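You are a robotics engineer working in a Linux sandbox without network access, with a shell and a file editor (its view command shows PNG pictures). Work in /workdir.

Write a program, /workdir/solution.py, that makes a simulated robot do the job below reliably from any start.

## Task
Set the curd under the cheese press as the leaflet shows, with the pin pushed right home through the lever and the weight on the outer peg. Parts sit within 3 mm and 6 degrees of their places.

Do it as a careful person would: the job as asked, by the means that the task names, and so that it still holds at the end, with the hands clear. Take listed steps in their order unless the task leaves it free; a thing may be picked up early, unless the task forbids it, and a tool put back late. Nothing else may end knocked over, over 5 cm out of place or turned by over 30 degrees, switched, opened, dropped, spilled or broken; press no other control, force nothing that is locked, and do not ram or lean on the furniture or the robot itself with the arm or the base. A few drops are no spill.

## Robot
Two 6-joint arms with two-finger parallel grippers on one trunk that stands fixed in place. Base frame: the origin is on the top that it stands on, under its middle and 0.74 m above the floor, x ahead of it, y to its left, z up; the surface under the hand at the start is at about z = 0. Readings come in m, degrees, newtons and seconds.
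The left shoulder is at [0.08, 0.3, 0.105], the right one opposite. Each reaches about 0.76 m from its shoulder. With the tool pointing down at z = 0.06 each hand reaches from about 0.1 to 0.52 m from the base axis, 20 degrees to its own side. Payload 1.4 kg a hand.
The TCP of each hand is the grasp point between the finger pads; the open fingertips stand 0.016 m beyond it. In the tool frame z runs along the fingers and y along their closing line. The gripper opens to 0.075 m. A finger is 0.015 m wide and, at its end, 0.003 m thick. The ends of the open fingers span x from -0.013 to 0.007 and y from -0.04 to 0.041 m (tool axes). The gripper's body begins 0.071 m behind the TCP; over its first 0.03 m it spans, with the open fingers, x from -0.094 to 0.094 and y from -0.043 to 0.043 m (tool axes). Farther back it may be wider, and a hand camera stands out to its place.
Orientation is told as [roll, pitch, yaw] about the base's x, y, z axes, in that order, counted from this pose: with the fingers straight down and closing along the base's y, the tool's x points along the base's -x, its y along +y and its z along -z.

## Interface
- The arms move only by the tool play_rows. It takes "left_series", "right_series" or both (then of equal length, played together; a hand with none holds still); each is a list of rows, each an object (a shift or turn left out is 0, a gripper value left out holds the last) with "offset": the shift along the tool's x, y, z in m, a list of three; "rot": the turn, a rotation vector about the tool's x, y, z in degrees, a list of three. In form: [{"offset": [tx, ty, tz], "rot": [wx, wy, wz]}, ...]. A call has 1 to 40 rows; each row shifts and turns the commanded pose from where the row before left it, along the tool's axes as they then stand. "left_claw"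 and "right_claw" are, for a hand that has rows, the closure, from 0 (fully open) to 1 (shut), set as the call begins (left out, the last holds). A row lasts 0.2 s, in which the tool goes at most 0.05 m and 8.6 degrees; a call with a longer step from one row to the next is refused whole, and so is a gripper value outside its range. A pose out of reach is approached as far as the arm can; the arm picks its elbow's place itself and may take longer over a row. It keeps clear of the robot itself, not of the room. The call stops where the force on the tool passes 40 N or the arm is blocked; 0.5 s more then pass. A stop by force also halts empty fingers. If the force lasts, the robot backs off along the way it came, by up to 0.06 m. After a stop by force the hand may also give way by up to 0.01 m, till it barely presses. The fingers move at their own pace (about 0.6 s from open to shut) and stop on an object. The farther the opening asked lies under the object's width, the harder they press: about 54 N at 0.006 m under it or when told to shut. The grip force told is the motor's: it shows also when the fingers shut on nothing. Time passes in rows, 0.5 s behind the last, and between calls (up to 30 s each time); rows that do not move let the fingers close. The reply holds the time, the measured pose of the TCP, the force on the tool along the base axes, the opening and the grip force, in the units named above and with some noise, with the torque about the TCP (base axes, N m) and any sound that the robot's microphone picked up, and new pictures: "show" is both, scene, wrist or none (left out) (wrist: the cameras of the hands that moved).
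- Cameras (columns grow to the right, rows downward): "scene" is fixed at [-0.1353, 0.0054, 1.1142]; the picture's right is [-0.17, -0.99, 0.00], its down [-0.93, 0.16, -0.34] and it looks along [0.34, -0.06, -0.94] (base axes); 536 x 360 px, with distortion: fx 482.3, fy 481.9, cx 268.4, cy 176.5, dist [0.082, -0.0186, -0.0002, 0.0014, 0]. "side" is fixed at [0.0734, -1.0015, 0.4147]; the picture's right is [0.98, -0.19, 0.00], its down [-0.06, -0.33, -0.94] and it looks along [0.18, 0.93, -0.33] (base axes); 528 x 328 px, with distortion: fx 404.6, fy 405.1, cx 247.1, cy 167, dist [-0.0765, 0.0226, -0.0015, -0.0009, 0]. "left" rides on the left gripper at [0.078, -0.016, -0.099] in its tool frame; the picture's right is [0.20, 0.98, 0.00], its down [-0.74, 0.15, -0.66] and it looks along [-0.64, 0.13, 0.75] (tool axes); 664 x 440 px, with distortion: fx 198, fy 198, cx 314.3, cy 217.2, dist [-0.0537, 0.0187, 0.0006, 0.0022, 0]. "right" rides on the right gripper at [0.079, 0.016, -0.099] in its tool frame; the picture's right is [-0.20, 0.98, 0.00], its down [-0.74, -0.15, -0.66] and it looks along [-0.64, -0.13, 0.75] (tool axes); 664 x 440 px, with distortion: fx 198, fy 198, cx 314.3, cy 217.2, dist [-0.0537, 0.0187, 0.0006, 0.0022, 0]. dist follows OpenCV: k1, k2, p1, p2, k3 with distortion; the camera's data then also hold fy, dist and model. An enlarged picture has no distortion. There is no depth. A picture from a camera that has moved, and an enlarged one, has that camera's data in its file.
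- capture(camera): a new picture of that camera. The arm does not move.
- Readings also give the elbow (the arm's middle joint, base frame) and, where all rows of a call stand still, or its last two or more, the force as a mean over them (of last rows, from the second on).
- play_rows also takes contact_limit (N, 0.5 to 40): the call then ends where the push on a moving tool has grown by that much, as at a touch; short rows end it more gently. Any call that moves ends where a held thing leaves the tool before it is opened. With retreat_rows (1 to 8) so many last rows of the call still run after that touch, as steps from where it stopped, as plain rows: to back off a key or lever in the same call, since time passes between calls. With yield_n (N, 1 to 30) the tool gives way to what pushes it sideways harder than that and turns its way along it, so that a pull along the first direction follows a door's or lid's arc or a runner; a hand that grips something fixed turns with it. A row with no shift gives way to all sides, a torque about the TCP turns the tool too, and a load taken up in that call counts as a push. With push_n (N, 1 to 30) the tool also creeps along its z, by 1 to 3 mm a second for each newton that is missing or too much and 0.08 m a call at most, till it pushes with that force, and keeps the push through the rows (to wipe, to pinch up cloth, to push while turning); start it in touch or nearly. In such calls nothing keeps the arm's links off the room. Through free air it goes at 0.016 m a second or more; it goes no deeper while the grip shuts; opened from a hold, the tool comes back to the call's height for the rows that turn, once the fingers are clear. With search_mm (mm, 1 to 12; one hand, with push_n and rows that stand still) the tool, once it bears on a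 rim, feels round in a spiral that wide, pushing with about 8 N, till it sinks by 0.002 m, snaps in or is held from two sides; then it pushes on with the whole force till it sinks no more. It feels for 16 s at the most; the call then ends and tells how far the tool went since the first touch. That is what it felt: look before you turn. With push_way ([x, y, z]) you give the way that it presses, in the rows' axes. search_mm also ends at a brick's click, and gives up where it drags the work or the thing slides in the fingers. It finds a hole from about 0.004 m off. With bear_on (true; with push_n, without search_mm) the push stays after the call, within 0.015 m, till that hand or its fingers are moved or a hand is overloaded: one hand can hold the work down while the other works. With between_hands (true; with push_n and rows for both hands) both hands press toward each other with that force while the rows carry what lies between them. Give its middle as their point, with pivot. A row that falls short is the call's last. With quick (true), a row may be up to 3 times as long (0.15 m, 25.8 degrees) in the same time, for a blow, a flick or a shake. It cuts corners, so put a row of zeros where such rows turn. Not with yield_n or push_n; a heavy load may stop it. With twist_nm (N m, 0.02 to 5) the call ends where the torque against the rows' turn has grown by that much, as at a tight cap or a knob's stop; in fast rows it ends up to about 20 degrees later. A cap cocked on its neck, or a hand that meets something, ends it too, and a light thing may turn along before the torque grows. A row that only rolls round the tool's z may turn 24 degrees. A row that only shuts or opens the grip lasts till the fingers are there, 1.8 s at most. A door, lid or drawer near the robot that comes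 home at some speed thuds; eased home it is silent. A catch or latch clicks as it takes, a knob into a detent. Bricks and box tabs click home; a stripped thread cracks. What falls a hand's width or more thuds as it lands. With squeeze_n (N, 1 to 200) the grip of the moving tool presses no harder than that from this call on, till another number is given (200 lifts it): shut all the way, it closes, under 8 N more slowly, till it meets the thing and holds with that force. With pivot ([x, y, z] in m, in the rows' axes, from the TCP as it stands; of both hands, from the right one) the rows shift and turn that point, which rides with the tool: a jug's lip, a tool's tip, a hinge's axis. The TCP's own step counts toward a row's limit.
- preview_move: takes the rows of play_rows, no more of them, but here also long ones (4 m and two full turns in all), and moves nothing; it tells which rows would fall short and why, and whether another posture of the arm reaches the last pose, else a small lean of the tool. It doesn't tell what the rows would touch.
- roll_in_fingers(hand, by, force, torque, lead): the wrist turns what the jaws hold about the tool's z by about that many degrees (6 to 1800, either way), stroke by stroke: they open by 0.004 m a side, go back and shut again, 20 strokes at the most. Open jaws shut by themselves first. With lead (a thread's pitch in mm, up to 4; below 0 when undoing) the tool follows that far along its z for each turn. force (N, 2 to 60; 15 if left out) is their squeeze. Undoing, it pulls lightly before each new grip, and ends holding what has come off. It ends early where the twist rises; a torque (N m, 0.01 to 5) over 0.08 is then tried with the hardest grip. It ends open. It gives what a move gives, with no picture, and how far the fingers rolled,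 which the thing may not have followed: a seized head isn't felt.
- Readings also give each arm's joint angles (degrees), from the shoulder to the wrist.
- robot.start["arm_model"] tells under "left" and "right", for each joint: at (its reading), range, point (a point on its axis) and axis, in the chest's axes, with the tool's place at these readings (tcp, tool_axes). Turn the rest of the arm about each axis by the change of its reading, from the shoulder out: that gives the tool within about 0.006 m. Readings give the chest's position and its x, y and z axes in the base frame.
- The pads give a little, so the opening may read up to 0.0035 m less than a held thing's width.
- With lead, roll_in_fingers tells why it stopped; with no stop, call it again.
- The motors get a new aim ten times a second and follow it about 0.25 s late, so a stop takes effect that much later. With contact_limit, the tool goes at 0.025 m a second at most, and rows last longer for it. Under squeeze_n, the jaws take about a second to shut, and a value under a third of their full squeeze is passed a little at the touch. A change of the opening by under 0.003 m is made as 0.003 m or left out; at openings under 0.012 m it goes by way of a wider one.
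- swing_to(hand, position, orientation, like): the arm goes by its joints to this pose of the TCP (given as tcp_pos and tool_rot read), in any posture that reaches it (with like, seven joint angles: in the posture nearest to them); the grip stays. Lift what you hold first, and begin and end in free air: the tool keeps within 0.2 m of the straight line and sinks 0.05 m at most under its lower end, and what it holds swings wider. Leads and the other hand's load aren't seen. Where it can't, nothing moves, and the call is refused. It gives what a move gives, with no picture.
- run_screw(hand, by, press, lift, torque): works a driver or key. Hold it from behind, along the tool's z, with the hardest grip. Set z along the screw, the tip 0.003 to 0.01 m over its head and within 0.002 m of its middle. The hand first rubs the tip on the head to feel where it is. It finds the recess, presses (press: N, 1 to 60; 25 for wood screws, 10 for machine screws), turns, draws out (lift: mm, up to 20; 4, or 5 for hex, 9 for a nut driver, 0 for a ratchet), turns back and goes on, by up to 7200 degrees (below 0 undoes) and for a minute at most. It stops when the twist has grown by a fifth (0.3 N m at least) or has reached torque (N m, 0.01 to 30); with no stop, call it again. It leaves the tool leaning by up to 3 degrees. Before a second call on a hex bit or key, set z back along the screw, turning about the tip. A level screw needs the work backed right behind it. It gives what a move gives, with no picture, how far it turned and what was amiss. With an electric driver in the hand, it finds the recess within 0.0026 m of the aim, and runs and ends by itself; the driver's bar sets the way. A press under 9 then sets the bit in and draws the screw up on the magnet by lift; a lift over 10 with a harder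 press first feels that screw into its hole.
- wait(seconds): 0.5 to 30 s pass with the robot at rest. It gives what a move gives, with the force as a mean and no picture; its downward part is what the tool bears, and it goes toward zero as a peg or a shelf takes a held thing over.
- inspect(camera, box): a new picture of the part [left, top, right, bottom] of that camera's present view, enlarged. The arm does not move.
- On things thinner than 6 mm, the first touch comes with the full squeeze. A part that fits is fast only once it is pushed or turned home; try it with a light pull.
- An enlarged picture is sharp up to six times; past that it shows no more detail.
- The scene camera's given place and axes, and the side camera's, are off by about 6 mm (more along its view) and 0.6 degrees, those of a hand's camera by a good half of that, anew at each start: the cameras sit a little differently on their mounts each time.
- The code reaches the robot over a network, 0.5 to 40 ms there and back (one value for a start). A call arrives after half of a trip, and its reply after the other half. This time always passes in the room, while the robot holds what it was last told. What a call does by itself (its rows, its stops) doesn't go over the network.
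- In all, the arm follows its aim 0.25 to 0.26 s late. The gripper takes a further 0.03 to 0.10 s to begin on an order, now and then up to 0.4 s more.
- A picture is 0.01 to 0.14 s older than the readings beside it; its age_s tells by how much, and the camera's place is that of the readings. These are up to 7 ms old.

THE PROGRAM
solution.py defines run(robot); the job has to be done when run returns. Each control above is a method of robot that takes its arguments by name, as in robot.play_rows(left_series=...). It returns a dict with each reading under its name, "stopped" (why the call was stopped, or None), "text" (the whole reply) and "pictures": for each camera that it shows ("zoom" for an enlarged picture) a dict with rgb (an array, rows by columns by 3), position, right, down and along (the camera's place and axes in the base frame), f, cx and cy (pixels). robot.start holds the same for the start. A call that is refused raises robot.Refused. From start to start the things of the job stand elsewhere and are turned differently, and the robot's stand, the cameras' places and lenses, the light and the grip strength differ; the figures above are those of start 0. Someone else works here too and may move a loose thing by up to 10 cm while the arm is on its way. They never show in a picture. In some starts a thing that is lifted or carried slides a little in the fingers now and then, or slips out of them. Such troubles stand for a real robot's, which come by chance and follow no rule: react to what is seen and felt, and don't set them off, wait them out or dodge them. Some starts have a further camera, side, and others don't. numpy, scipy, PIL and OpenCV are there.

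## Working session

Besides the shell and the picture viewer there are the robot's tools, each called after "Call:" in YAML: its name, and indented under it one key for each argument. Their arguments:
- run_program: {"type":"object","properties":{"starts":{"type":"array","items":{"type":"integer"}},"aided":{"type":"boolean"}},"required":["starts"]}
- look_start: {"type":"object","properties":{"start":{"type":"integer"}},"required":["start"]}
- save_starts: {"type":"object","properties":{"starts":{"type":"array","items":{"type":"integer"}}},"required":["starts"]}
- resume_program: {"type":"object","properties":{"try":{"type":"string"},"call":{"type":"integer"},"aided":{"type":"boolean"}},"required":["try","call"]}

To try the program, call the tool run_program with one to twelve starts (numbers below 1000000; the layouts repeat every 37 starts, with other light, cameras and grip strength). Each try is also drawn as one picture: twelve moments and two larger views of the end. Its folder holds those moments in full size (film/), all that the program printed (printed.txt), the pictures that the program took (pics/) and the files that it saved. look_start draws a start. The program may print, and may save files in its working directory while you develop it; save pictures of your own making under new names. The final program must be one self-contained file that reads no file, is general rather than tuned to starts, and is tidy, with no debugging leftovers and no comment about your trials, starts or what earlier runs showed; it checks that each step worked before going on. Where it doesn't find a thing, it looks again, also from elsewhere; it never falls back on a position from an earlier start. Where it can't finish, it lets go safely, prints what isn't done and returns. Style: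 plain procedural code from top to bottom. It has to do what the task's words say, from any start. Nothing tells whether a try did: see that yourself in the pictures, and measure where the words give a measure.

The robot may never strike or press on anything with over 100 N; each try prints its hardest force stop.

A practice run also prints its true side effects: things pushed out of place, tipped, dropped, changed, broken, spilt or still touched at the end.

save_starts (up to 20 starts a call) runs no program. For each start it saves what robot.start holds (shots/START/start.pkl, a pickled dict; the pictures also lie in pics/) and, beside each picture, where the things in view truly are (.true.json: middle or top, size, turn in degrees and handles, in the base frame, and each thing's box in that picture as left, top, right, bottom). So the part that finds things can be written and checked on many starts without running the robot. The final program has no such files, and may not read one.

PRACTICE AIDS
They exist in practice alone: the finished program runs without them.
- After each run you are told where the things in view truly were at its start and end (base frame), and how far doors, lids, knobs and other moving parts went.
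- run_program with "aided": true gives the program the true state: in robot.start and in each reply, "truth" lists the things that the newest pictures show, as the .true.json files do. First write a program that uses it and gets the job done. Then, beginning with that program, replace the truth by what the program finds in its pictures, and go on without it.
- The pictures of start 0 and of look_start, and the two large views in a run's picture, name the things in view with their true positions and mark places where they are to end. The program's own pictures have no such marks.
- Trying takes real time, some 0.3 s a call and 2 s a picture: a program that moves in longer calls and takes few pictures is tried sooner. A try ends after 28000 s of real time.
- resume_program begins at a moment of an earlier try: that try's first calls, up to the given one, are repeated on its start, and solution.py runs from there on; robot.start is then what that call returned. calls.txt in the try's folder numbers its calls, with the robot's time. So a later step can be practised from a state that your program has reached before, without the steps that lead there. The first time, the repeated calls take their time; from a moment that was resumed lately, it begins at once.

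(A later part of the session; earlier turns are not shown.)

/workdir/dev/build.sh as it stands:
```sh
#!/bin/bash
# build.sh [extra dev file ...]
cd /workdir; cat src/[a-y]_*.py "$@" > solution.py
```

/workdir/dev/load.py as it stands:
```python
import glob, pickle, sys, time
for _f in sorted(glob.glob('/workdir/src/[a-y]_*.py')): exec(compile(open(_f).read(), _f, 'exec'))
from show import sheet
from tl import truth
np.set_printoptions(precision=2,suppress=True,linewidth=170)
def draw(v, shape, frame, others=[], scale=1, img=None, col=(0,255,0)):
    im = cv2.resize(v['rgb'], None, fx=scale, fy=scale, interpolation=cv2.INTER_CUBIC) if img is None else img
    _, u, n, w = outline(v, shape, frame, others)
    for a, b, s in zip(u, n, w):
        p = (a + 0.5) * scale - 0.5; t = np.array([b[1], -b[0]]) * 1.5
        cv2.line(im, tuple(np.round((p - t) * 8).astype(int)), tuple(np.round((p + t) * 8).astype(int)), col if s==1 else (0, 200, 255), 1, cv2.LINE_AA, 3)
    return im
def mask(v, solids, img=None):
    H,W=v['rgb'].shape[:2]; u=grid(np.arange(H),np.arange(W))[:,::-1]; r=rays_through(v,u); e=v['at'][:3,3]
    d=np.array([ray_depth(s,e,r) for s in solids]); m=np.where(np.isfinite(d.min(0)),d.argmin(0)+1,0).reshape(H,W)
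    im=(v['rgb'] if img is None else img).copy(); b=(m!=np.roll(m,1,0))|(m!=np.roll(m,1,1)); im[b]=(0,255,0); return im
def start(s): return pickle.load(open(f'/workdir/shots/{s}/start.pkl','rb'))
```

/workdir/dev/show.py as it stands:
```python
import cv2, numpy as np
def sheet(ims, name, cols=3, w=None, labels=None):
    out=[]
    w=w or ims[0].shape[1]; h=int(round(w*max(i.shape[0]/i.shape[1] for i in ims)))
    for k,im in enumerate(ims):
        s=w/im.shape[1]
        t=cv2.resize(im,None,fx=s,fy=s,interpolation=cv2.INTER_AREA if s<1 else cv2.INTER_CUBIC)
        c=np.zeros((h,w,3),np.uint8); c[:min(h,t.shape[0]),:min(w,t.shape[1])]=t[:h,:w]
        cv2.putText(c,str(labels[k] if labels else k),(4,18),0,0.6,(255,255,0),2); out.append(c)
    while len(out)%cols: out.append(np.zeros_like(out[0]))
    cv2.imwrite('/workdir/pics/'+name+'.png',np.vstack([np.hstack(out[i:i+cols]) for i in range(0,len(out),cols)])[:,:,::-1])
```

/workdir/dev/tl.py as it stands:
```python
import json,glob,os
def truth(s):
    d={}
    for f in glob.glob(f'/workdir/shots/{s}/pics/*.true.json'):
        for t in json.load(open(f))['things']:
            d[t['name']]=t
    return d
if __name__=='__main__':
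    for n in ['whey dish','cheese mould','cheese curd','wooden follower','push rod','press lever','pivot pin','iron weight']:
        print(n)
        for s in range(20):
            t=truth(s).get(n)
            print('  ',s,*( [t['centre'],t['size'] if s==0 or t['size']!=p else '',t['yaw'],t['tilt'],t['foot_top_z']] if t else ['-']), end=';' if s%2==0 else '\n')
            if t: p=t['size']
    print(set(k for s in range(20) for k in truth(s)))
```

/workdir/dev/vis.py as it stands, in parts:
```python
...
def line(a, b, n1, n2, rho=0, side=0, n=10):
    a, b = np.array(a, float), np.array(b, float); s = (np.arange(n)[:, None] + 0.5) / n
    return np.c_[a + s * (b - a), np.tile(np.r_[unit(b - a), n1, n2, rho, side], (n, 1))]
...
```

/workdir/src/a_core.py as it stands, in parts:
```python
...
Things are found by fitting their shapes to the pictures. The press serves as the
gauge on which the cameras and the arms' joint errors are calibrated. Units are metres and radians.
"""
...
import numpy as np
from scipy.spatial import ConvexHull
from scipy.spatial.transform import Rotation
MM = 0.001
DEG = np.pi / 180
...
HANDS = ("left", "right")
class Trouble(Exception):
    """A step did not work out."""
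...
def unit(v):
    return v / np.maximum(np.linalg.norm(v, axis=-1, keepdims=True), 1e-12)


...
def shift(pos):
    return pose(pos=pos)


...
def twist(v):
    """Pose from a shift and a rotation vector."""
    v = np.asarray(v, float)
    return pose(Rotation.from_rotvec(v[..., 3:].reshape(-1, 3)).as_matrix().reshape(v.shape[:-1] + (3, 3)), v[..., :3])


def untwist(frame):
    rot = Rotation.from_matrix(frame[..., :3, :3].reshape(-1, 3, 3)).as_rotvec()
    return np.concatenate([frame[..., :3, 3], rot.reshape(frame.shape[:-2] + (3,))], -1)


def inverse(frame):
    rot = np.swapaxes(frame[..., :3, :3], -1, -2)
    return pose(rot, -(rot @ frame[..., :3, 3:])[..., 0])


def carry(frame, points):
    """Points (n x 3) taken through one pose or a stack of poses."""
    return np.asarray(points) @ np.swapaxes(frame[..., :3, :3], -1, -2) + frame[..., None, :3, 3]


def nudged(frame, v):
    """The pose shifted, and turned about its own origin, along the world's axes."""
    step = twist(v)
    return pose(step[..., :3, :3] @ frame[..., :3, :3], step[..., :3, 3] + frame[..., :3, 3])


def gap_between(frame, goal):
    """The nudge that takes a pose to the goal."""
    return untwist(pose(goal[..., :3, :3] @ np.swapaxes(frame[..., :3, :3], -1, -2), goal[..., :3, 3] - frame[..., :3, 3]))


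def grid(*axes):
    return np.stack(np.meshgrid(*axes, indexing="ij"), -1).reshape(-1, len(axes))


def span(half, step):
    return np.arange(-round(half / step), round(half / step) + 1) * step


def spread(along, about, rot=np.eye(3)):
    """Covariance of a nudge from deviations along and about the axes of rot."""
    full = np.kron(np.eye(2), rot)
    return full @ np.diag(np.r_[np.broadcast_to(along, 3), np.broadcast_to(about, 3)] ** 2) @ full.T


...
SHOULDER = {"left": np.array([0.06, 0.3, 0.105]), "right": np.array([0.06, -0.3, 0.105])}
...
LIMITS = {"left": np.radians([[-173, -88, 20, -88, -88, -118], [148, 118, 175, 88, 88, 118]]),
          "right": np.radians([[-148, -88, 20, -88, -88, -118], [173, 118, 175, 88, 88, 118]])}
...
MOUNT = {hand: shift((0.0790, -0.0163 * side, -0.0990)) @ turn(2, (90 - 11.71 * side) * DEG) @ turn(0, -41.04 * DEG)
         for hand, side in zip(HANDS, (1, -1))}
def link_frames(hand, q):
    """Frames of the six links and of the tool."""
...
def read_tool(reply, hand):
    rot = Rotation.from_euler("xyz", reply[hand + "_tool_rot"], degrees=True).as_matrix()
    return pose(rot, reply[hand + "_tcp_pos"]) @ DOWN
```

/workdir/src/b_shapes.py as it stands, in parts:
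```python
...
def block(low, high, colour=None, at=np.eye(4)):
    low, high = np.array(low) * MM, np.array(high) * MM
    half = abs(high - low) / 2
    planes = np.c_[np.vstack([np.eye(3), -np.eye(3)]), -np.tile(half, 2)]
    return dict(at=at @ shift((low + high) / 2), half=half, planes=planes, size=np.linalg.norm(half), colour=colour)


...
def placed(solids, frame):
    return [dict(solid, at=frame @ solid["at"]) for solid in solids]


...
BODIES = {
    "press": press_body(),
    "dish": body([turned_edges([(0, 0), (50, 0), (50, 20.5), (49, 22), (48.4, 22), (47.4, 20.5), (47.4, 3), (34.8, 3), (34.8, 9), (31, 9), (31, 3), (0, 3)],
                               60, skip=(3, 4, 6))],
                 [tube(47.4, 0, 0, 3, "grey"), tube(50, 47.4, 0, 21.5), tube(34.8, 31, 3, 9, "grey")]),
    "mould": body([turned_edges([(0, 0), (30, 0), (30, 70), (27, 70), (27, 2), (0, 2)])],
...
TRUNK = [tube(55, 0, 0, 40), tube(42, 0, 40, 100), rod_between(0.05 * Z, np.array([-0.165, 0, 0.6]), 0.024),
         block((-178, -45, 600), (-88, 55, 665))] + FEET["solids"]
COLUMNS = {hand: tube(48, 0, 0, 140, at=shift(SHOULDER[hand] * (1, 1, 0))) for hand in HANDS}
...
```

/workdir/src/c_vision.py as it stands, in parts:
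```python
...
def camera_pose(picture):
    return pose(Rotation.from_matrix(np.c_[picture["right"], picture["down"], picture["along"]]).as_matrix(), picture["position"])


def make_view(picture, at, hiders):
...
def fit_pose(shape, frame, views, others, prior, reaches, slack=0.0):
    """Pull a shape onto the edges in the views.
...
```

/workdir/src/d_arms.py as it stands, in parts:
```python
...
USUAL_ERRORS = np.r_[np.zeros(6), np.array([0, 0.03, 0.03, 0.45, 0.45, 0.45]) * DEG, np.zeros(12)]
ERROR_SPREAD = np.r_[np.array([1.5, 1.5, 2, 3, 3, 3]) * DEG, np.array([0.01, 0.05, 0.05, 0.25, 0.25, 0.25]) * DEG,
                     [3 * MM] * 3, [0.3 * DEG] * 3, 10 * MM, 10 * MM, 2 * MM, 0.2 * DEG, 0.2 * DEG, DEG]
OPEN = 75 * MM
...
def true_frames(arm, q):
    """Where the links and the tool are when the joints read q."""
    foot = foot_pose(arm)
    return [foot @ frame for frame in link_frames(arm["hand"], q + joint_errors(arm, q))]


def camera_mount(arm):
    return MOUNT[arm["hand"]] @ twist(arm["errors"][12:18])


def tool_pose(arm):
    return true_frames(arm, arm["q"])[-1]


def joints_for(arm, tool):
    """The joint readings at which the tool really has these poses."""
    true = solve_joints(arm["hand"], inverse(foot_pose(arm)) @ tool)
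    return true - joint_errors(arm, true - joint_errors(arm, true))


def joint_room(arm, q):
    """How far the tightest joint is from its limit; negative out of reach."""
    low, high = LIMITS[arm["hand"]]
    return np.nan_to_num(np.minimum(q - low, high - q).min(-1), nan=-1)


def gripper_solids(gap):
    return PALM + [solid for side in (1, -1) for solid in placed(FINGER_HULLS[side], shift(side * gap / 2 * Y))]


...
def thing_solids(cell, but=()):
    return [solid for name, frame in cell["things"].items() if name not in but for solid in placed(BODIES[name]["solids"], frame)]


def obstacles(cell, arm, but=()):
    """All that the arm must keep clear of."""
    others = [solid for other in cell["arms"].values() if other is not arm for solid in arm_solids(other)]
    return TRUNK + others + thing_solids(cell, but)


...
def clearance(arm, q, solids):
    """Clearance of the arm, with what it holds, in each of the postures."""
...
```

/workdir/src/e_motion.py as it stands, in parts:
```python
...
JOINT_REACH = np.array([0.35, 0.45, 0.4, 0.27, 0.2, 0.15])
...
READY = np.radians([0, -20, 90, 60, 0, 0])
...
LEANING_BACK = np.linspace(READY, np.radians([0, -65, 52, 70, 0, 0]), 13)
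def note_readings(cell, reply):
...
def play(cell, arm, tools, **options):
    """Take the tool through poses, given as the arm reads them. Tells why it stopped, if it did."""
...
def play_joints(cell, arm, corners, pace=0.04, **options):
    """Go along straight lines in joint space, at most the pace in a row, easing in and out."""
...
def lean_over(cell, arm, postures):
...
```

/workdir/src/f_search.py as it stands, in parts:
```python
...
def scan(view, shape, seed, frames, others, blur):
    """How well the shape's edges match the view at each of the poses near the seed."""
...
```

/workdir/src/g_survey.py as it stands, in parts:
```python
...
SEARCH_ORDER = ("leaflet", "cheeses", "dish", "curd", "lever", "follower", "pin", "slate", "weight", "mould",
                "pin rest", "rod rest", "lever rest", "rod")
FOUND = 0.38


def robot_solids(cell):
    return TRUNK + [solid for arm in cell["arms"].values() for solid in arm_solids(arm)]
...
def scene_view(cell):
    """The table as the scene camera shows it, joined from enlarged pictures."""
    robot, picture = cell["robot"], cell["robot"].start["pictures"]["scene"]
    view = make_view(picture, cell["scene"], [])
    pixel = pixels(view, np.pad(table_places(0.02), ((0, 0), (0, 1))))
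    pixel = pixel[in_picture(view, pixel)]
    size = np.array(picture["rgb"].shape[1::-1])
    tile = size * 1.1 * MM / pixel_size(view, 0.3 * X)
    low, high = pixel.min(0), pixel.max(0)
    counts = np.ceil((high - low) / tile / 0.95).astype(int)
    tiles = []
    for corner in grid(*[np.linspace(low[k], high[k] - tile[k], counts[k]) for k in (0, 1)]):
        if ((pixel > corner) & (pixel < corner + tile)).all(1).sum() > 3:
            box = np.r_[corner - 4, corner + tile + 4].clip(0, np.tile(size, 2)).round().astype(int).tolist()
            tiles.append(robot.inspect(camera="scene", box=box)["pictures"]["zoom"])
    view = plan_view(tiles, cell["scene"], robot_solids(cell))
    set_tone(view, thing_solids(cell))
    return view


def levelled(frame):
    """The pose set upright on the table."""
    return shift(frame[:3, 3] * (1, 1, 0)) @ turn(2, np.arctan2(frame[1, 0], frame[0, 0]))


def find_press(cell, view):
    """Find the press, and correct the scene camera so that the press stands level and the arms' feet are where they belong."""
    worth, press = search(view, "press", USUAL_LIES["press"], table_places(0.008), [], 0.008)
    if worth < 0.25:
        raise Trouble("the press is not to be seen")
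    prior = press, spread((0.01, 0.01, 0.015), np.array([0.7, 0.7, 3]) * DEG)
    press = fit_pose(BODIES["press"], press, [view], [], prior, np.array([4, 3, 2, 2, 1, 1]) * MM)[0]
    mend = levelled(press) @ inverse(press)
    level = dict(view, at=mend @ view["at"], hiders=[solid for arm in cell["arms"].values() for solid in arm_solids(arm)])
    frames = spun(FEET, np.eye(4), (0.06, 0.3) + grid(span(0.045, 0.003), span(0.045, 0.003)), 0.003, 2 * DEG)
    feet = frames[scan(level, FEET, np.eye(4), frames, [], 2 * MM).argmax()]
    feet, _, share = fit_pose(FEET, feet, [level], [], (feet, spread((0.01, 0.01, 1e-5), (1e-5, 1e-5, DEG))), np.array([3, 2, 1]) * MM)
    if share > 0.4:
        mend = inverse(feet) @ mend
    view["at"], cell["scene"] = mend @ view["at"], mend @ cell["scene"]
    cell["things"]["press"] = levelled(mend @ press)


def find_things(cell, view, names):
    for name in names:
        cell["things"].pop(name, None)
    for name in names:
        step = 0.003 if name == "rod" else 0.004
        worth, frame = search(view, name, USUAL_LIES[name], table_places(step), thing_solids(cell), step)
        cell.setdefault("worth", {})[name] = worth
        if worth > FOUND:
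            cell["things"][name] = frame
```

```bash
cd /workdir; python - <<'E'
s=open('src/d_arms.py').read()
s=s.replace('''[3 * MM] * 3, [0.3 * DEG] * 3, 10 * MM, 10 * MM, 2 * MM, 0.2 * DEG, 0.2 * DEG, DEG]''','''[3 * MM] * 3, [0.3 * DEG] * 3, 2 * MM, 2 * MM, MM, [0.1 * DEG] * 3]''')
s=s.replace('''    """How far the tightest joint is from its limit; negative out of reach."""
    low, high = LIMITS[arm["hand"]]
    return np.nan_to_num(np.minimum(q - low, high - q).min(-1), nan=-1)
''','''    """How far a posture is from the joints' limits and from having the wrist over the base axis; negative out of reach."""
    low, high = LIMITS[arm["hand"]]
    slopes = np.cumsum(q[..., 1:4], -1)
    out = 0.02 + np.sin(slopes) @ (0.264, 0.245, 0.074) - 0.06 * np.cos(slopes[..., 1])
    return np.nan_to_num(np.minimum(np.minimum(q - low, high - q).min(-1), 4 * (out - 0.07)), nan=-1)
''')
s=s.replace('''    return TRUNK + others + thing_solids(cell, but)''','''    return TRUNK + cell["walls"] + others + thing_solids(cell, but)''')
open('src/d_arms.py','w').write(s)

s=open('src/e_motion.py').read()
s+='''def joint_distance(a, b):
    return np.linalg.norm((a - b) * JOINT_REACH, axis=-1)


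def lift_toward_ready(q, share):
    return q + share * (READY - q) * (0, 1, 1, 1, 1, 0)


def find_path(cell, arm, goal):
    """Corners of a short way through joint space that keeps clear of everything."""
    solids, ends = obstacles(cell, arm), np.array([arm["q"], goal])
    margin = 18 * MM if arm["calibrated"] else 45 * MM
    at_ends = clearance(arm, ends, solids)

    def free(q):
        need = np.minimum(at_ends - 3 * MM + 0.2 * joint_distance(q[:, None], ends), margin).min(1)
        return (clearance(arm, q, solids) > need) & (joint_room(arm, q) > min(2 * DEG, joint_room(arm, ends).min() - DEG))

    between = [ends[0] + share * (ends[1] - ends[0]) for share in (0, 0.25, 0.5, 0.75, 1)]
    raised = [joints_for(arm, shift(rise * Z) @ true_frames(arm, q)[-1]) for q in between for rise in (0.03, 0.06, 0.1, 0.15)]
    folded = np.array([lift_toward_ready(q, share) for q in between for share in (0.15, 0.3, 0.5, 0.75, 1)])
    scattered = np.repeat(folded, 4, 0) + cell["dice"].normal(0, 20 * DEG, (4 * len(folded), 6))
    nodes = np.vstack([raised, folded, scattered])
    nodes = nodes[joint_room(arm, nodes) > 3 * DEG]
    nodes = np.vstack([ends, nodes[free(nodes)]])
    lengths = joint_distance(nodes[:, None], nodes) + 0.02
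    checked = set()
    for _ in range(400):
        before = dijkstra(lengths, indices=1, return_predecessors=True)[1]
        if before[0] < 0:
            break
        route = [0]
        while route[-1] != 1:
            route.append(before[route[-1]])
        for a, b in zip(route, route[1:]):
            if (a, b) not in checked and not free(np.linspace(nodes[a], nodes[b], 2 + int(lengths[a, b] / 0.012))).all():
                lengths[a, b] = lengths[b, a] = 0
                break
            checked.add((a, b))
        else:
            return nodes[route[1:]]
    raise Trouble(f"the {arm['hand']} arm has no free way")


def travel(cell, arm, goal):
    """Go through free air to a posture."""
    if arm["q"][1] < -35 * DEG and joint_room(arm, arm["q"]) < -0.2:
        lean_over(cell, arm, LEANING_BACK[::-1])
    for _ in range(3):
        stopped = play_joints(cell, arm, find_path(cell, arm, goal), 0.025 if arm["held"] else 0.04)
        if stopped:
            raise Trouble(stopped)
        if joint_distance(arm["q"], goal) < 0.03:
            return
    raise Trouble(f"the {arm['hand']} arm does not get where it should")


def park(cell, arm):
    if joint_distance(arm["q"], LEANING_BACK[-1]) > 0.05:
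        travel(cell, arm, READY)
        lean_over(cell, arm, LEANING_BACK)


def glide(cell, arm, tool, pace=0.012, **options):
    """Move the tool along a straight line. Tells why it stopped, if it did."""
    start = tool_pose(arm)
    gap = gap_between(start, tool)
    count = int(max(np.linalg.norm(gap[:3]) / pace, np.linalg.norm(gap[3:]) / (4 * DEG))) + 1
    q = joints_for(arm, nudged(start, np.linspace(0, 1, count + 1)[1:, None] * gap))
    if joint_room(arm, q).min() < -DEG:
        raise Trouble(f"out of the {arm['hand']} arm's reach")
    return play(cell, arm, link_frames(arm["hand"], q)[-1], **options)


def miss(frame, goal):
    """How far a pose is from its goal, counting a degree as a millimetre."""
    gap = gap_between(frame, goal)
    return np.linalg.norm(np.r_[gap[:3], gap[3:] * MM / DEG])


def settle(cell, arm, tool, tolerance):
    """Bring the tool to a pose through free air, correcting for what the soft joints leave over."""
    for _ in range(5):
        if miss(tool_pose(arm), tool) < tolerance:
            break
        stopped = glide(cell, arm, tool)
        if stopped:
            raise Trouble(stopped)
    say("settle", np.round(gap_between(tool_pose(arm), tool) * UNITS, 2), _)  #dbg


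def feel_to(cell, arm, tool, limit, pace=0.004):
    """Move in a straight line until the pose is reached or something is in the way. Gives the distance left."""
    left = np.inf
    for _ in range(4):
        stopped = glide(cell, arm, tool, pace, contact_limit=limit)
        before, left = left, np.linalg.norm(gap_between(tool_pose(arm), tool)[:3])
        say("feel", np.round(gap_between(tool_pose(arm), tool) * UNITS, 1), arm["force"], stopped)  #dbg
        if not stopped or left < MM or left > before - 1.5 * MM:
            break
    return left


def set_fingers(cell, arm, gap, squeeze=30):
    closure = {arm["hand"] + "_claw": float(np.clip(1 - gap / OPEN, 0, 1))}
    play(cell, arm, np.array([arm["read"]] * (2 if gap else 4)), squeeze_n=squeeze, **closure)


'''
open('src/e_motion.py','w').write(s)
s=open('src/a_core.py').read()
s=s.replace("from scipy.spatial import ConvexHull","from scipy.sparse.csgraph import dijkstra\nfrom scipy.spatial import ConvexHull")
open('src/a_core.py','w').write(s)
s=open('src/g_survey.py').read()
s=s.replace('''    cell["things"]["press"] = levelled(mend @ press)
''','''    cell["things"]["press"] = levelled(mend @ press)
    cell["walls"] = placed(WALLS, shift(cell["things"]["press"][:3, 3]))
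''')
s=s.replace('''FOUND = 0.38
''','''FOUND = 0.38
# The room that the arms may use, about the press.
WALLS = [block((450, -900, 0), (650, 900, 900)), block((-700, 680, 0), (650, 900, 900)), block((-700, -950, 0), (650, -750, 900))]
''')
s=s.replace('''        cell.setdefault("worth", {})[name] = worth
''','''        cell.setdefault("worth", {})[name] = worth  #dbg
''')
s+='''def survey(cell):
    """Lean both arms back, and find all that is not yet in the press."""
    for arm in cell["arms"].values():
        park(cell, arm)
    view = scene_view(cell)
    if "press" not in cell["things"]:
        find_press(cell, view)
    find_things(cell, view, [name for name in SEARCH_ORDER if name not in cell["fitted"]])
    say("survey", {k: round(float(v), 2) for k, v in cell["worth"].items()})  #dbg
    snap("survey", view, cell["things"])  #dbg


'''
open('src/g_survey.py','w').write(s)
E
cat > src/h_hand.py <<'E'
# ---------------------------------------------------------------- the hands' cameras

CLEAR_RAY = unit(np.array([0, -0.4, 1]))
PAD = np.array([1, 0, 12]) * MM


def hand_view(cell, arm, points):
    """A picture from a hand's camera, enlarged so that it just shows the points."""
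    lens, at = cell["robot"].start["pictures"][arm["hand"]], tool_pose(arm) @ camera_mount(arm)
    local = carry(inverse(at), points)
    flat = (local[:, :2] / np.maximum(local[:, 2:], 0.02)).clip(-1.8, 1.8)
    matrix = np.array([[lens["f"], 0, lens["cx"]], [0, lens["f"], lens["cy"]], [0, 0, 1]])
    size = np.array(lens["rgb"].shape[1::-1])
    pixel = cv2.projectPoints(np.pad(flat, ((0, 0), (0, 1)), constant_values=1), 0 * X, 0 * X, matrix, np.array(lens["dist"]))[0]
    pixel = pixel[:, 0].clip(0, size)
    half = size / 2 * np.clip(((np.ptp(pixel, axis=0) + 16) / size).max(), 1 / 6, 1)
    middle = ((pixel.min(0) + pixel.max(0)) / 2).clip(half, size - half)
    box = np.r_[middle - half, middle + half].round().astype(int).tolist()
    picture = cell["robot"].inspect(camera=arm["hand"], box=box)["pictures"]["zoom"]
    say("drift", np.round(gap_between(arm["read"] @ MOUNT[arm["hand"]], camera_pose(picture)) * UNITS, 2)) if miss(arm["read"] @ MOUNT[arm["hand"]], camera_pose(picture)) > 0.4 * MM else 0  #dbg
    hiders = TRUNK + list(COLUMNS.values()) + placed(gripper_solids(max(arm["gap"], 0)), tool_pose(arm))
    return make_view(picture, at, hiders)


def surroundings(name, frame, margin):
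    """Points that take in a thing with a margin round it."""
    return (carry(frame, BODIES[name]["skin"])[:, None] + margin * np.vstack([np.eye(3), -np.eye(3)])).reshape(-1, 3)


def visible_others(cell, arm, name):
    held = placed(BODIES[arm["held"]]["solids"], tool_pose(arm) @ arm["grip"]) if arm["held"] not in (None, name) else []
    return thing_solids(cell, [name]) + held


def camera_spread(view, frame, along, about):
    """Covariance of a thing's apparent pose, from that of the camera."""
    lever = np.eye(6)
    lever[:3, 3:] = np.cross(frame[:3, 3] - view["at"][:3, 3], np.eye(3))
    return lever @ spread(along, about) @ lever.T


def sight_press(cell, arm, view, roughly):
    """Where the press appears to be in a hand's view, what the view tells of that, and the share of its edges found."""
    shape, press, others = BODIES["press"], cell["things"]["press"], visible_others(cell, arm, "press")
    if not roughly:
        prior = press, camera_spread(view, press, 1.2 * MM, 0.3 * DEG)
        return fit_pose(shape, press, [view], others, prior, np.array([4, 2.5, 1.5, 1, 1]) * MM)
    turns = np.pad(grid(span(8, 0.7), span(8, 0.7), span(7.5, 1.5)) * DEG, ((0, 0), (3, 0)))
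    frames = view["at"] @ twist(turns) @ inverse(view["at"]) @ press
    frame = frames[scan(view, shape, press, frames, [], 3 * MM).argmax()]
    prior = frame, camera_spread(view, frame, 15 * MM, 3 * DEG)
    return fit_pose(shape, frame, [view], [], prior, np.array([10, 7, 5, 3, 2, 1.5, 1, 1]) * MM)


def fit_errors(arm, press):
    """The arm's errors that best explain all its sightings of the press."""
    q, seen, weights = [np.array(column) for column in zip(*arm["sightings"])]

    def misfits(scaled):
        trial = dict(arm, errors=USUAL_ERRORS + scaled * ERROR_SPREAD, load=0)
        gaps = gap_between(press, true_frames(trial, q)[-1] @ camera_mount(trial) @ seen)
        return np.r_[(weights @ gaps[..., None]).ravel(), scaled]

    best = least_squares(misfits, (arm["errors"] - USUAL_ERRORS) / ERROR_SPREAD, loss="soft_l1", f_scale=2, max_nfev=15)
    arm["errors"] = USUAL_ERRORS + best.x * ERROR_SPREAD
    say("  misfit", np.round(np.linalg.norm(best.fun[:-24].reshape(-1, 6), axis=1), 1))  #dbg


def lookouts(cell, arm, point, near, far):
    """Free postures in which the hand's camera has the point in clear view."""
    toward = np.arctan2(*(point - SHOULDER[arm["hand"]])[1::-1])
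    q = cell["dice"].uniform([-55, -25, 35, 105, -45, -85], [55, 70, 145, 180, 45, 85], (30000, 6)) * DEG + (toward, 0, 0, 0, 0, 0)
    q[:, 3] -= q[:, 1] + q[:, 2]
    q = q[joint_room(arm, q) > 8 * DEG]
    cameras = true_frames(arm, q)[-1] @ camera_mount(arm)
    local = carry(inverse(cameras), [point])[:, 0]
    distance = np.linalg.norm(local, axis=1)
    good = (unit(local) @ CLEAR_RAY > 0.95) & (distance > near) & (distance < far) & (cameras[:, 2, 3] - point[2] > 0.5 * distance)
    q = q[good][:300]
    return q[clearance(arm, q, obstacles(cell, arm)) > (0.03 if arm["calibrated"] else 0.055)]


def calibrate(cell, arm):
    """Look at the press from postures as unlike each other as can be, and fit the arm's errors to what is seen."""
    press = cell["things"]["press"]
    middle = press[:3, 3] + 0.05 * Z
    options = lookouts(cell, arm, middle, 0.2, max(0.36, 0.75 * np.linalg.norm(middle - SHOULDER[arm["hand"]])))
    visited = [np.r_[np.median(options[:, 0]), READY[1:]]]
    for _ in range(14):
        unlike = np.linalg.norm((options[:, None] - visited) * (1.3, 1, 1, 1.3, 1.3, 0.8), axis=2).min(1)
        goal = options[unlike.argmin() if len(visited) == 1 else unlike.argmax()]
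        visited.append(goal)
        travel(cell, arm, goal)
        view = hand_view(cell, arm, surroundings("press", press, 0.04 if len(arm["sightings"]) < 3 else 0.015))
        frame, told, share = sight_press(cell, arm, view, True)
        say("calibrate", arm["hand"], np.degrees(arm["q"]).round(), np.round(gap_between(press, frame) * UNITS, 1), round(share, 2))  #dbg
        snap("cal", view, {"press": frame}, q=arm["q"])  #dbg
        if share > 0.5:
            doubt = np.linalg.inv(told + np.eye(6)) + camera_spread(view, frame, 0.3 * MM, 0.08 * DEG)
            arm["sightings"].append((arm["q"], inverse(view["at"]) @ frame, np.linalg.inv(np.linalg.cholesky(doubt))))
            fit_errors(arm, press)
        if len(arm["sightings"]) == 9:
            break
    if len(arm["sightings"]) < 4:
        raise Trouble(f"the {arm['hand']} hand's camera does not make out the press")
    arm["calibrated"] = True
    say("errors", np.round(arm["errors"] * np.r_[[1 / DEG] * 12, UNITS, UNITS], 2))  #dbg


E
sed -i 's/^from scipy.sparse.csgraph import dijkstra/from scipy.optimize import least_squares\nfrom scipy.sparse.csgraph import dijkstra/' src/a_core.py
cat > src/y_debug.py <<'E'
import pickle, time  #dbg
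UNITS = np.array([1e3] * 3 + [1 / DEG] * 3)  #dbg
SNAPS = [0]  #dbg
np.set_printoptions(suppress=True, linewidth=200)  #dbg
def say(*a):  #dbg
    with open("log.txt", "a") as f: print(*a, file=f)  #dbg
def snap(tag, view, things, **more):  #dbg
    SNAPS[0] += 1  #dbg
    pickle.dump(dict({k: view[k] for k in ("rgb", "f", "centre", "at", "hiders")}, things=dict(things), **more), open(f"v{SNAPS[0]:03d}_{tag}.pkl", "wb"))  #dbg
    say(f"[v{SNAPS[0]:03d}_{tag}]")  #dbg
E
cat > dev/x3.py <<'E'
def run(robot):
    cell=dict(robot=robot,things={},fitted=[],walls=[],dice=np.random.default_rng(0),scene=camera_pose(robot.start['pictures']['scene']),
      arms={h:dict(hand=h,errors=USUAL_ERRORS.copy(),load=0,held=None,calibrated=False,sightings=[]) for h in HANDS})
    note_readings(cell,robot.start)
    for arm in cell['arms'].values():
        play_joints(cell,arm,[lift_toward_ready(arm['q'],1),READY])
    survey(cell)
    for arm in cell['arms'].values():
        calibrate(cell,arm); park(cell,arm)
    pickle.dump({k:v for k,v in cell.items() if k!='robot'},open('cell.pkl','wb'))
E
dev/build.sh dev/x3.py; cat >> dev/load.py <<'E'
def snapv(f):
    d=pickle.load(open(f,'rb')); v=make_view(dict(rgb=d['rgb'],f=d['f'],cx=d['centre'][0],cy=d['centre'][1]),d['at'],d['hiders']); return d,v
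def rundir(s,k=-1): return sorted(glob.glob(f'/workdir/runs/*_start{s}'))[k]
def snapim(f,scale=1):
    d,v=snapv(f); img=cv2.resize(v['rgb'],None,fx=scale,fy=scale,interpolation=cv2.INTER_CUBIC)
    for n,T in d['things'].items():
        if T is not None: draw(v,BODIES[n],T,thing_solids(d,[n]),scale=scale,img=img)
    return img
E
cat > dev/sn.py <<'E'
from load import *
# sn.py start[:k] cols width pattern...
a=sys.argv[1].split(':'); d=rundir(a[0],int(a[1]) if len(a)>1 else -1); fs=[f for p in sys.argv[4:] for f in sorted(glob.glob(f'{d}/v*{p}*.pkl'))]
sheet([snapim(f) for f in fs],'a',cols=int(sys.argv[2]),w=int(sys.argv[3]),labels=[f.split('/')[-1][1:-4] for f in fs])
E
```

```text
(no output)
```

Call:
run_program:
  starts: [8]

```text
start 8: the program ran to its end; ended at 128 s after 54 calls; force stops 0; side effects: none; picture: runs/011_start8/film.png
truly, at the start (base frame, m): whey dish middle [0.425, 0.091, 0.011], turned 168.0 degrees; cheese mould middle [0.361, 0.232, 0.035], turned 133.0 degrees; cheese curd middle [0.252, 0.223, 0.024], turned 126.0 degrees; wooden follower middle [0.314, -0.404, 0.018], turned -28.0 degrees; push rod middle [0.416, -0.127, 0.022], turned -67.0 degrees; press lever middle [0.445, -0.297, 0.035], turned -90.0 degrees; pivot pin middle [0.289, -0.217, 0.01], turned 177.0 degrees; iron weight middle [0.328, -0.315, 0.023], turned -113.0 degrees; lever rest middle [0.445, -0.3, 0.007], turned -90.0 degrees; curd slate middle [0.275, 0.345, 0.004], turned -90.0 degrees; rod rest middle [0.255, -0.315, 0.01], turned -90.0 degrees; pin rest middle [0.247, -0.223, 0.014], turned -99.0 degrees; ripening cheese middle [0.65, -0.365, 0.034], turned -90.0 degrees; ripening cheese middle [0.65, -0.44, 0.034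], turned -90.0 degrees; ripening slats middle [0.65, -0.44, 0.007], turned -90.0 degrees; leaflet middle [0.63, 0.08, 0.133], turned -87.0 degrees
truly, at the end (base frame, m): whey dish middle [0.425, 0.091, 0.011], turned 168.0 degrees; cheese mould middle [0.361, 0.232, 0.035], turned 133.0 degrees; cheese curd middle [0.252, 0.223, 0.024], turned 126.0 degrees; wooden follower middle [0.314, -0.404, 0.018], turned -28.0 degrees; push rod middle [0.416, -0.127, 0.022], turned -67.0 degrees; press lever middle [0.445, -0.297, 0.035], turned -90.0 degrees; pivot pin middle [0.289, -0.217, 0.01], turned 177.0 degrees; iron weight middle [0.328, -0.315, 0.023], turned -113.0 degrees
```

```bash
cd /workdir; grep -v '^\[' runs/011_start8/log.txt; cd dev; python sn.py 8 5 380 00[2-9]_cal 01[0-6]_cal
```

```text
survey {'leaflet': 0.65, 'cheeses': 0.72, 'dish': 0.93, 'curd': 0.91, 'lever': 0.77, 'follower': 0.85, 'pin': 0.68, 'slate': 0.88, 'weight': 0.89, 'mould': 0.71, 'pin rest': 0.7, 'rod rest': 0.84, 'lever rest': 0.27, 'rod': 0.54}
calibrate left [-64. -18.  97.  64. -16.   7.] [ 2.4  1.6 -2.2 -0.5  1.4  3.2] 0.8
  misfit [0.2]
calibrate left [ -9. -24. 106.  69.  33.  28.] [-4.4 -2.2 -4.2  0.4  0.8 -0.1] 0.83
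  misfit [0.3 0.5]
calibrate left [-34. -16. 104.  63.  30. -81.] [ 2.9  2.6 -0.6  0.1 -0.  -0.3] 0.91
  misfit [1.1 0.9 1. ]
drift [-0.48  0.04 -0.37 -0.   -0.01 -0.03]
calibrate left [-69. -18. 114.  44. -24. -81.] [ 1.1  0.6  0.6 -0.1 -0.1  0.2] 0.83
  misfit [1.  1.  1.3 1. ]
drift [-0.43 -0.2  -0.35 -0.07  0.02 -0.02]
calibrate left [-81.  15.  82.  72. -31.  84.] [-1.4 -0.5  1.1  0.6 -0.1 -0.4] 0.91
  misfit [1.5 1.3 1.5 1.8 3.5]
drift [ 0.06 -0.44 -0.37  0.   -0.02  0.04]
calibrate left [-37.  23.  61.  79.  23.  21.] [-0.1  0.9  0.7 -0.2  0.1 -0. ] 0.79
  misfit [1.4 1.5 1.5 2.1 3.6 2.6]
drift [-0.25 -0.33 -0.09 -0.02  0.07  0.02]
calibrate left [-73.  31.  63.  76. -36.  -2.] [ 0.8 -1.4 -1.7 -0.4 -0.2  0.1] 0.81
  misfit [1.1 1.5 1.7 1.6 4.2 3.3 2.3]
drift [-0.29 -0.29 -0.29 -0.01  0.03 -0.02]
calibrate left [-59.  -3.  75.  78. -16. -77.] [ 1.5  0.1  1.2 -0.2 -0.   0.2] 0.88
  misfit [1.  1.5 2.3 0.9 4.4 3.4 2.1 2.9]
drift [-0.49 -0.05 -0.5  -0.    0.06 -0.  ]
calibrate left [-69. -17. 114.  54.  -5.  81.] [-0.6 -0.6  1.9 -0.4 -0.2 -0.3] 0.71
  misfit [1.7 1.7 2.2 1.2 4.2 3.4 2.3 2.9 4.4]
errors [ 0.16 -0.17 -0.1  -0.81  0.98  3.28  0.    0.04  0.03  0.44  0.61  0.45 -0.54 -2.59 -4.32  0.04 -0.09 -0.02 -2.73 -0.15 -0.02  0.17 -0.23  0.  ]
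drift [ 0.16 -0.9   0.2   0.01  0.02  0.06]
calibrate right [ 52. -13.  92.  63.   8.  17.] [-5.5 17.3  2.1  2.6  0.7 -0.5] 0.86
  misfit [0.3]
drift [ 0.15 -0.6   0.09  0.01 -0.01 -0.03]
calibrate right [ 11. -14. 135.  31. -39.  72.] [-1.  -1.1  1.8  0.3 -0.1  0.3] 0.85
  misfit [0.4 0.3]
drift [-0.07 -0.49  0.01  0.02  0.06 -0.06]
calibrate right [ 90. -19. 131.  34.  44. -65.] [-3.   3.6 -0.2  0.   0.3  0.5] 0.87
  misfit [1.2 0.7 0.8]
drift [ 0.1  -0.67  0.14 -0.02  0.05  0.03]
calibrate right [ 24.  -5.  93.  71. -45. -79.] [-2.3  0.9  0.6 -0.1 -0.3  0. ] 0.83
  misfit [1.9 0.8 1.1 1. ]
drift [-0.11 -0.51 -0.18 -0.07  0.06  0.  ]
calibrate right [ 56. -22. 135.  23.  19.  78.] [ 0.1  0.9  0.7  0.1 -0.2  0.2] 0.77
  misfit [2.6 0.8 0.9 0.9 1.6]
drift [ 0.26 -0.59  0.54 -0.04  0.09  0.02]
calibrate right [ 25.   7.  80.  71. -38.  70.] [ 1.6  0.8  0.1  0.1 -0.1 -0.1] 0.93
  misfit [3.  0.9 1.2 1.2 1.6 1.4]
drift [ 0.16 -0.59  0.22  0.    0.05  0.08]
calibrate right [ 66.   5.  92.  78.   8. -83.] [-1.4  0.  -0.5  0.3  0.   0.2] 0.86
  misfit [2.9 0.9 1.3 0.6 1.6 1.8 2. ]
drift [-0.09 -0.53  0.2   0.01  0.05 -0.02]
calibrate right [ 97.  -8.  92.  75.  38. -19.] [-0.7  0.6 -0.   0.1  0.4  0.2] 0.85
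  misfit [3.1 1.  1.  0.7 1.6 1.7 2.  2. ]
drift [ 0.1  -0.66  0.21 -0.01  0.01 -0.06]
calibrate right [ 51.  -3. 111.  37.  -7. -70.] [-0.3 -0.4 -1.1  0.2 -0.   0.1] 0.72
  misfit [3.  1.2 1.1 1.1 1.7 1.9 1.8 2.1 1.8]
errors [ 0.22  0.15 -0.53  2.05  2.01 -1.31  0.    0.01  0.03  0.29  0.46  0.45 -0.33  2.55 -1.18  0.31  0.24  0.2   4.2   1.69 -0.47 -0.09 -0.1   0.  ]
```

View /workdir/pics/a.png

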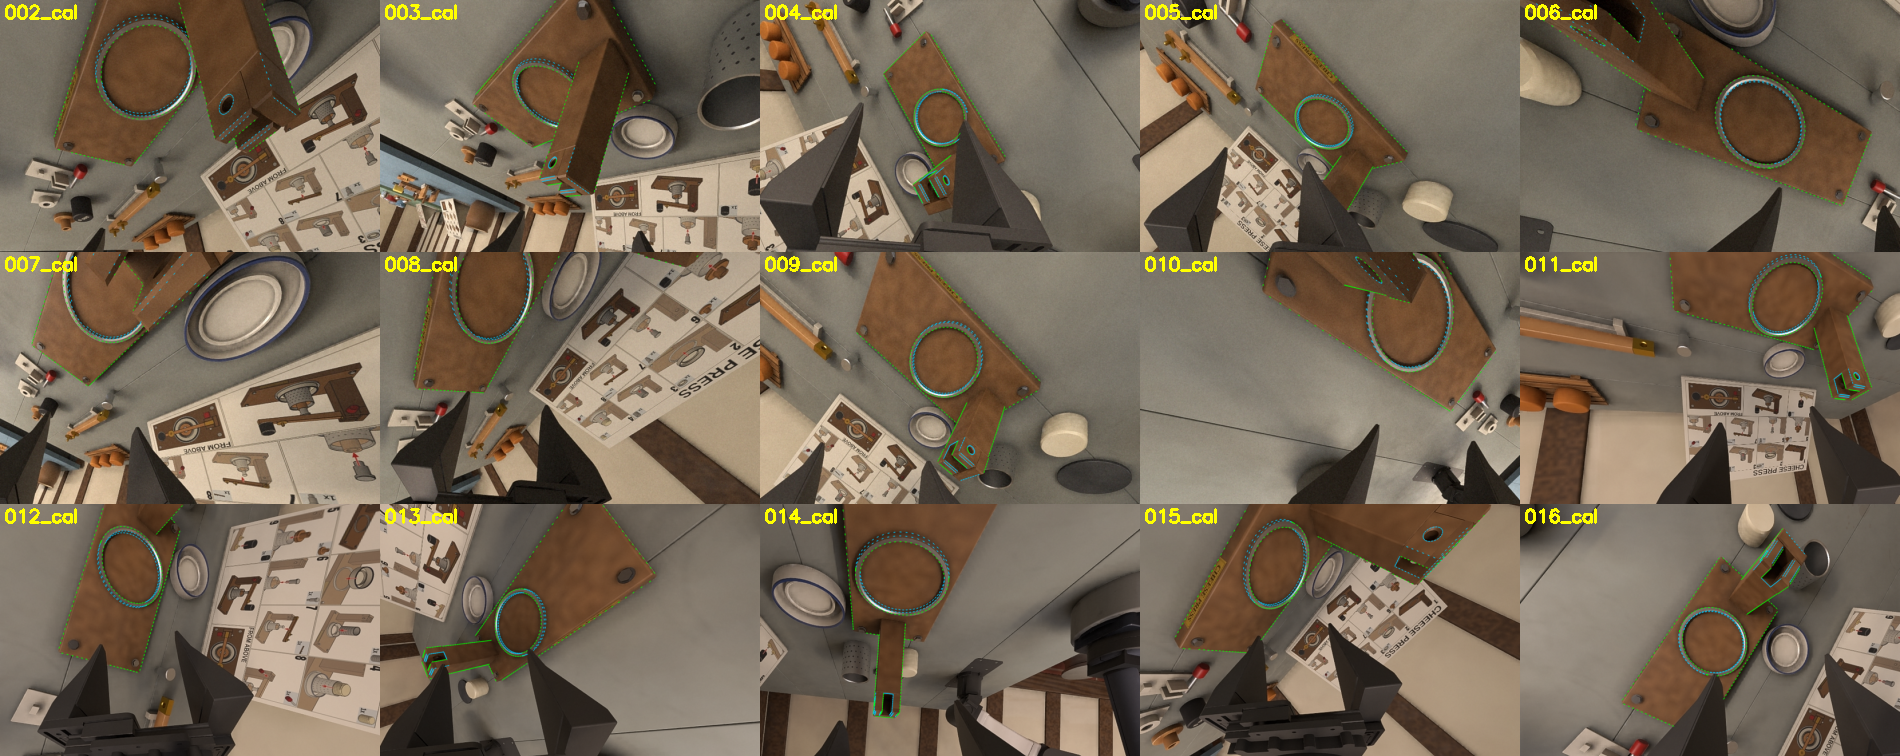

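```bash
cd /workdir/dev; python - <<'E'
from load import *
for h in HANDS:
    A=np.array([untwist(inverse(MOUNT[h])@inverse(read_tool(start(s),h))@camera_pose(start(s)['pictures'][h]))*UNITS for s in range(20)])
    print(h,A.mean(0),A.std(0),A[8])
r=start(8); print(r['left_tcp_pos'],r['left_tool_rot'],r['pictures']['left']['position'],r['pictures']['left']['right'])
E
python err2.py 2>&1 | grep -A2 'off+mnt+sag+lash rms'
```

```text
left [-0.1  -0.09  0.27 -0.02  0.   -0.01] [0.29 0.25 0.37 0.06 0.05 0.04] [-0.35 -0.32 -0.08  0.04 -0.06  0.04]
right [ 0.09  0.12 -0.18 -0.01  0.01 -0.03] [0.2  0.31 0.22 0.06 0.06 0.07] [-0.08  0.4  -0.11  0.04 -0.08 -0.04]
[0.3981, 0.2972, 0.1359] [-0.3, -0.1, 0.3] [0.32 0.28 0.23] [-0.21  0.98 -0.01]
off+mnt+sag+lash rms [0.31 0.34 0.33 0.06 0.12 0.11] max [0.67 1.09 1.18 0.19 0.51 0.33] world [ 1.61 -7.93] -0.46
   off [-0.78  0.23 -0.98 -0.67  0.95  3.39] mnt [-0.72 -3.31 -2.8 ] [0.07 0.07 0.14] sag [0.   0.02 0.08 0.52 0.61 0.  ] lash [ 0.01 -0.03 -0.01  0.   -0.06 -0.08]
   off [-0.42  0.02  0.57  1.42  2.14 -1.18] mnt [ 0.19  3.52 -2.15] [0.17 0.11 0.08] sag [-0.    0.03 -0.07  0.37  0.35 -0.  ] lash [ 0.01 -0.02  0.01 -0.   -0.04 -0.04]
```

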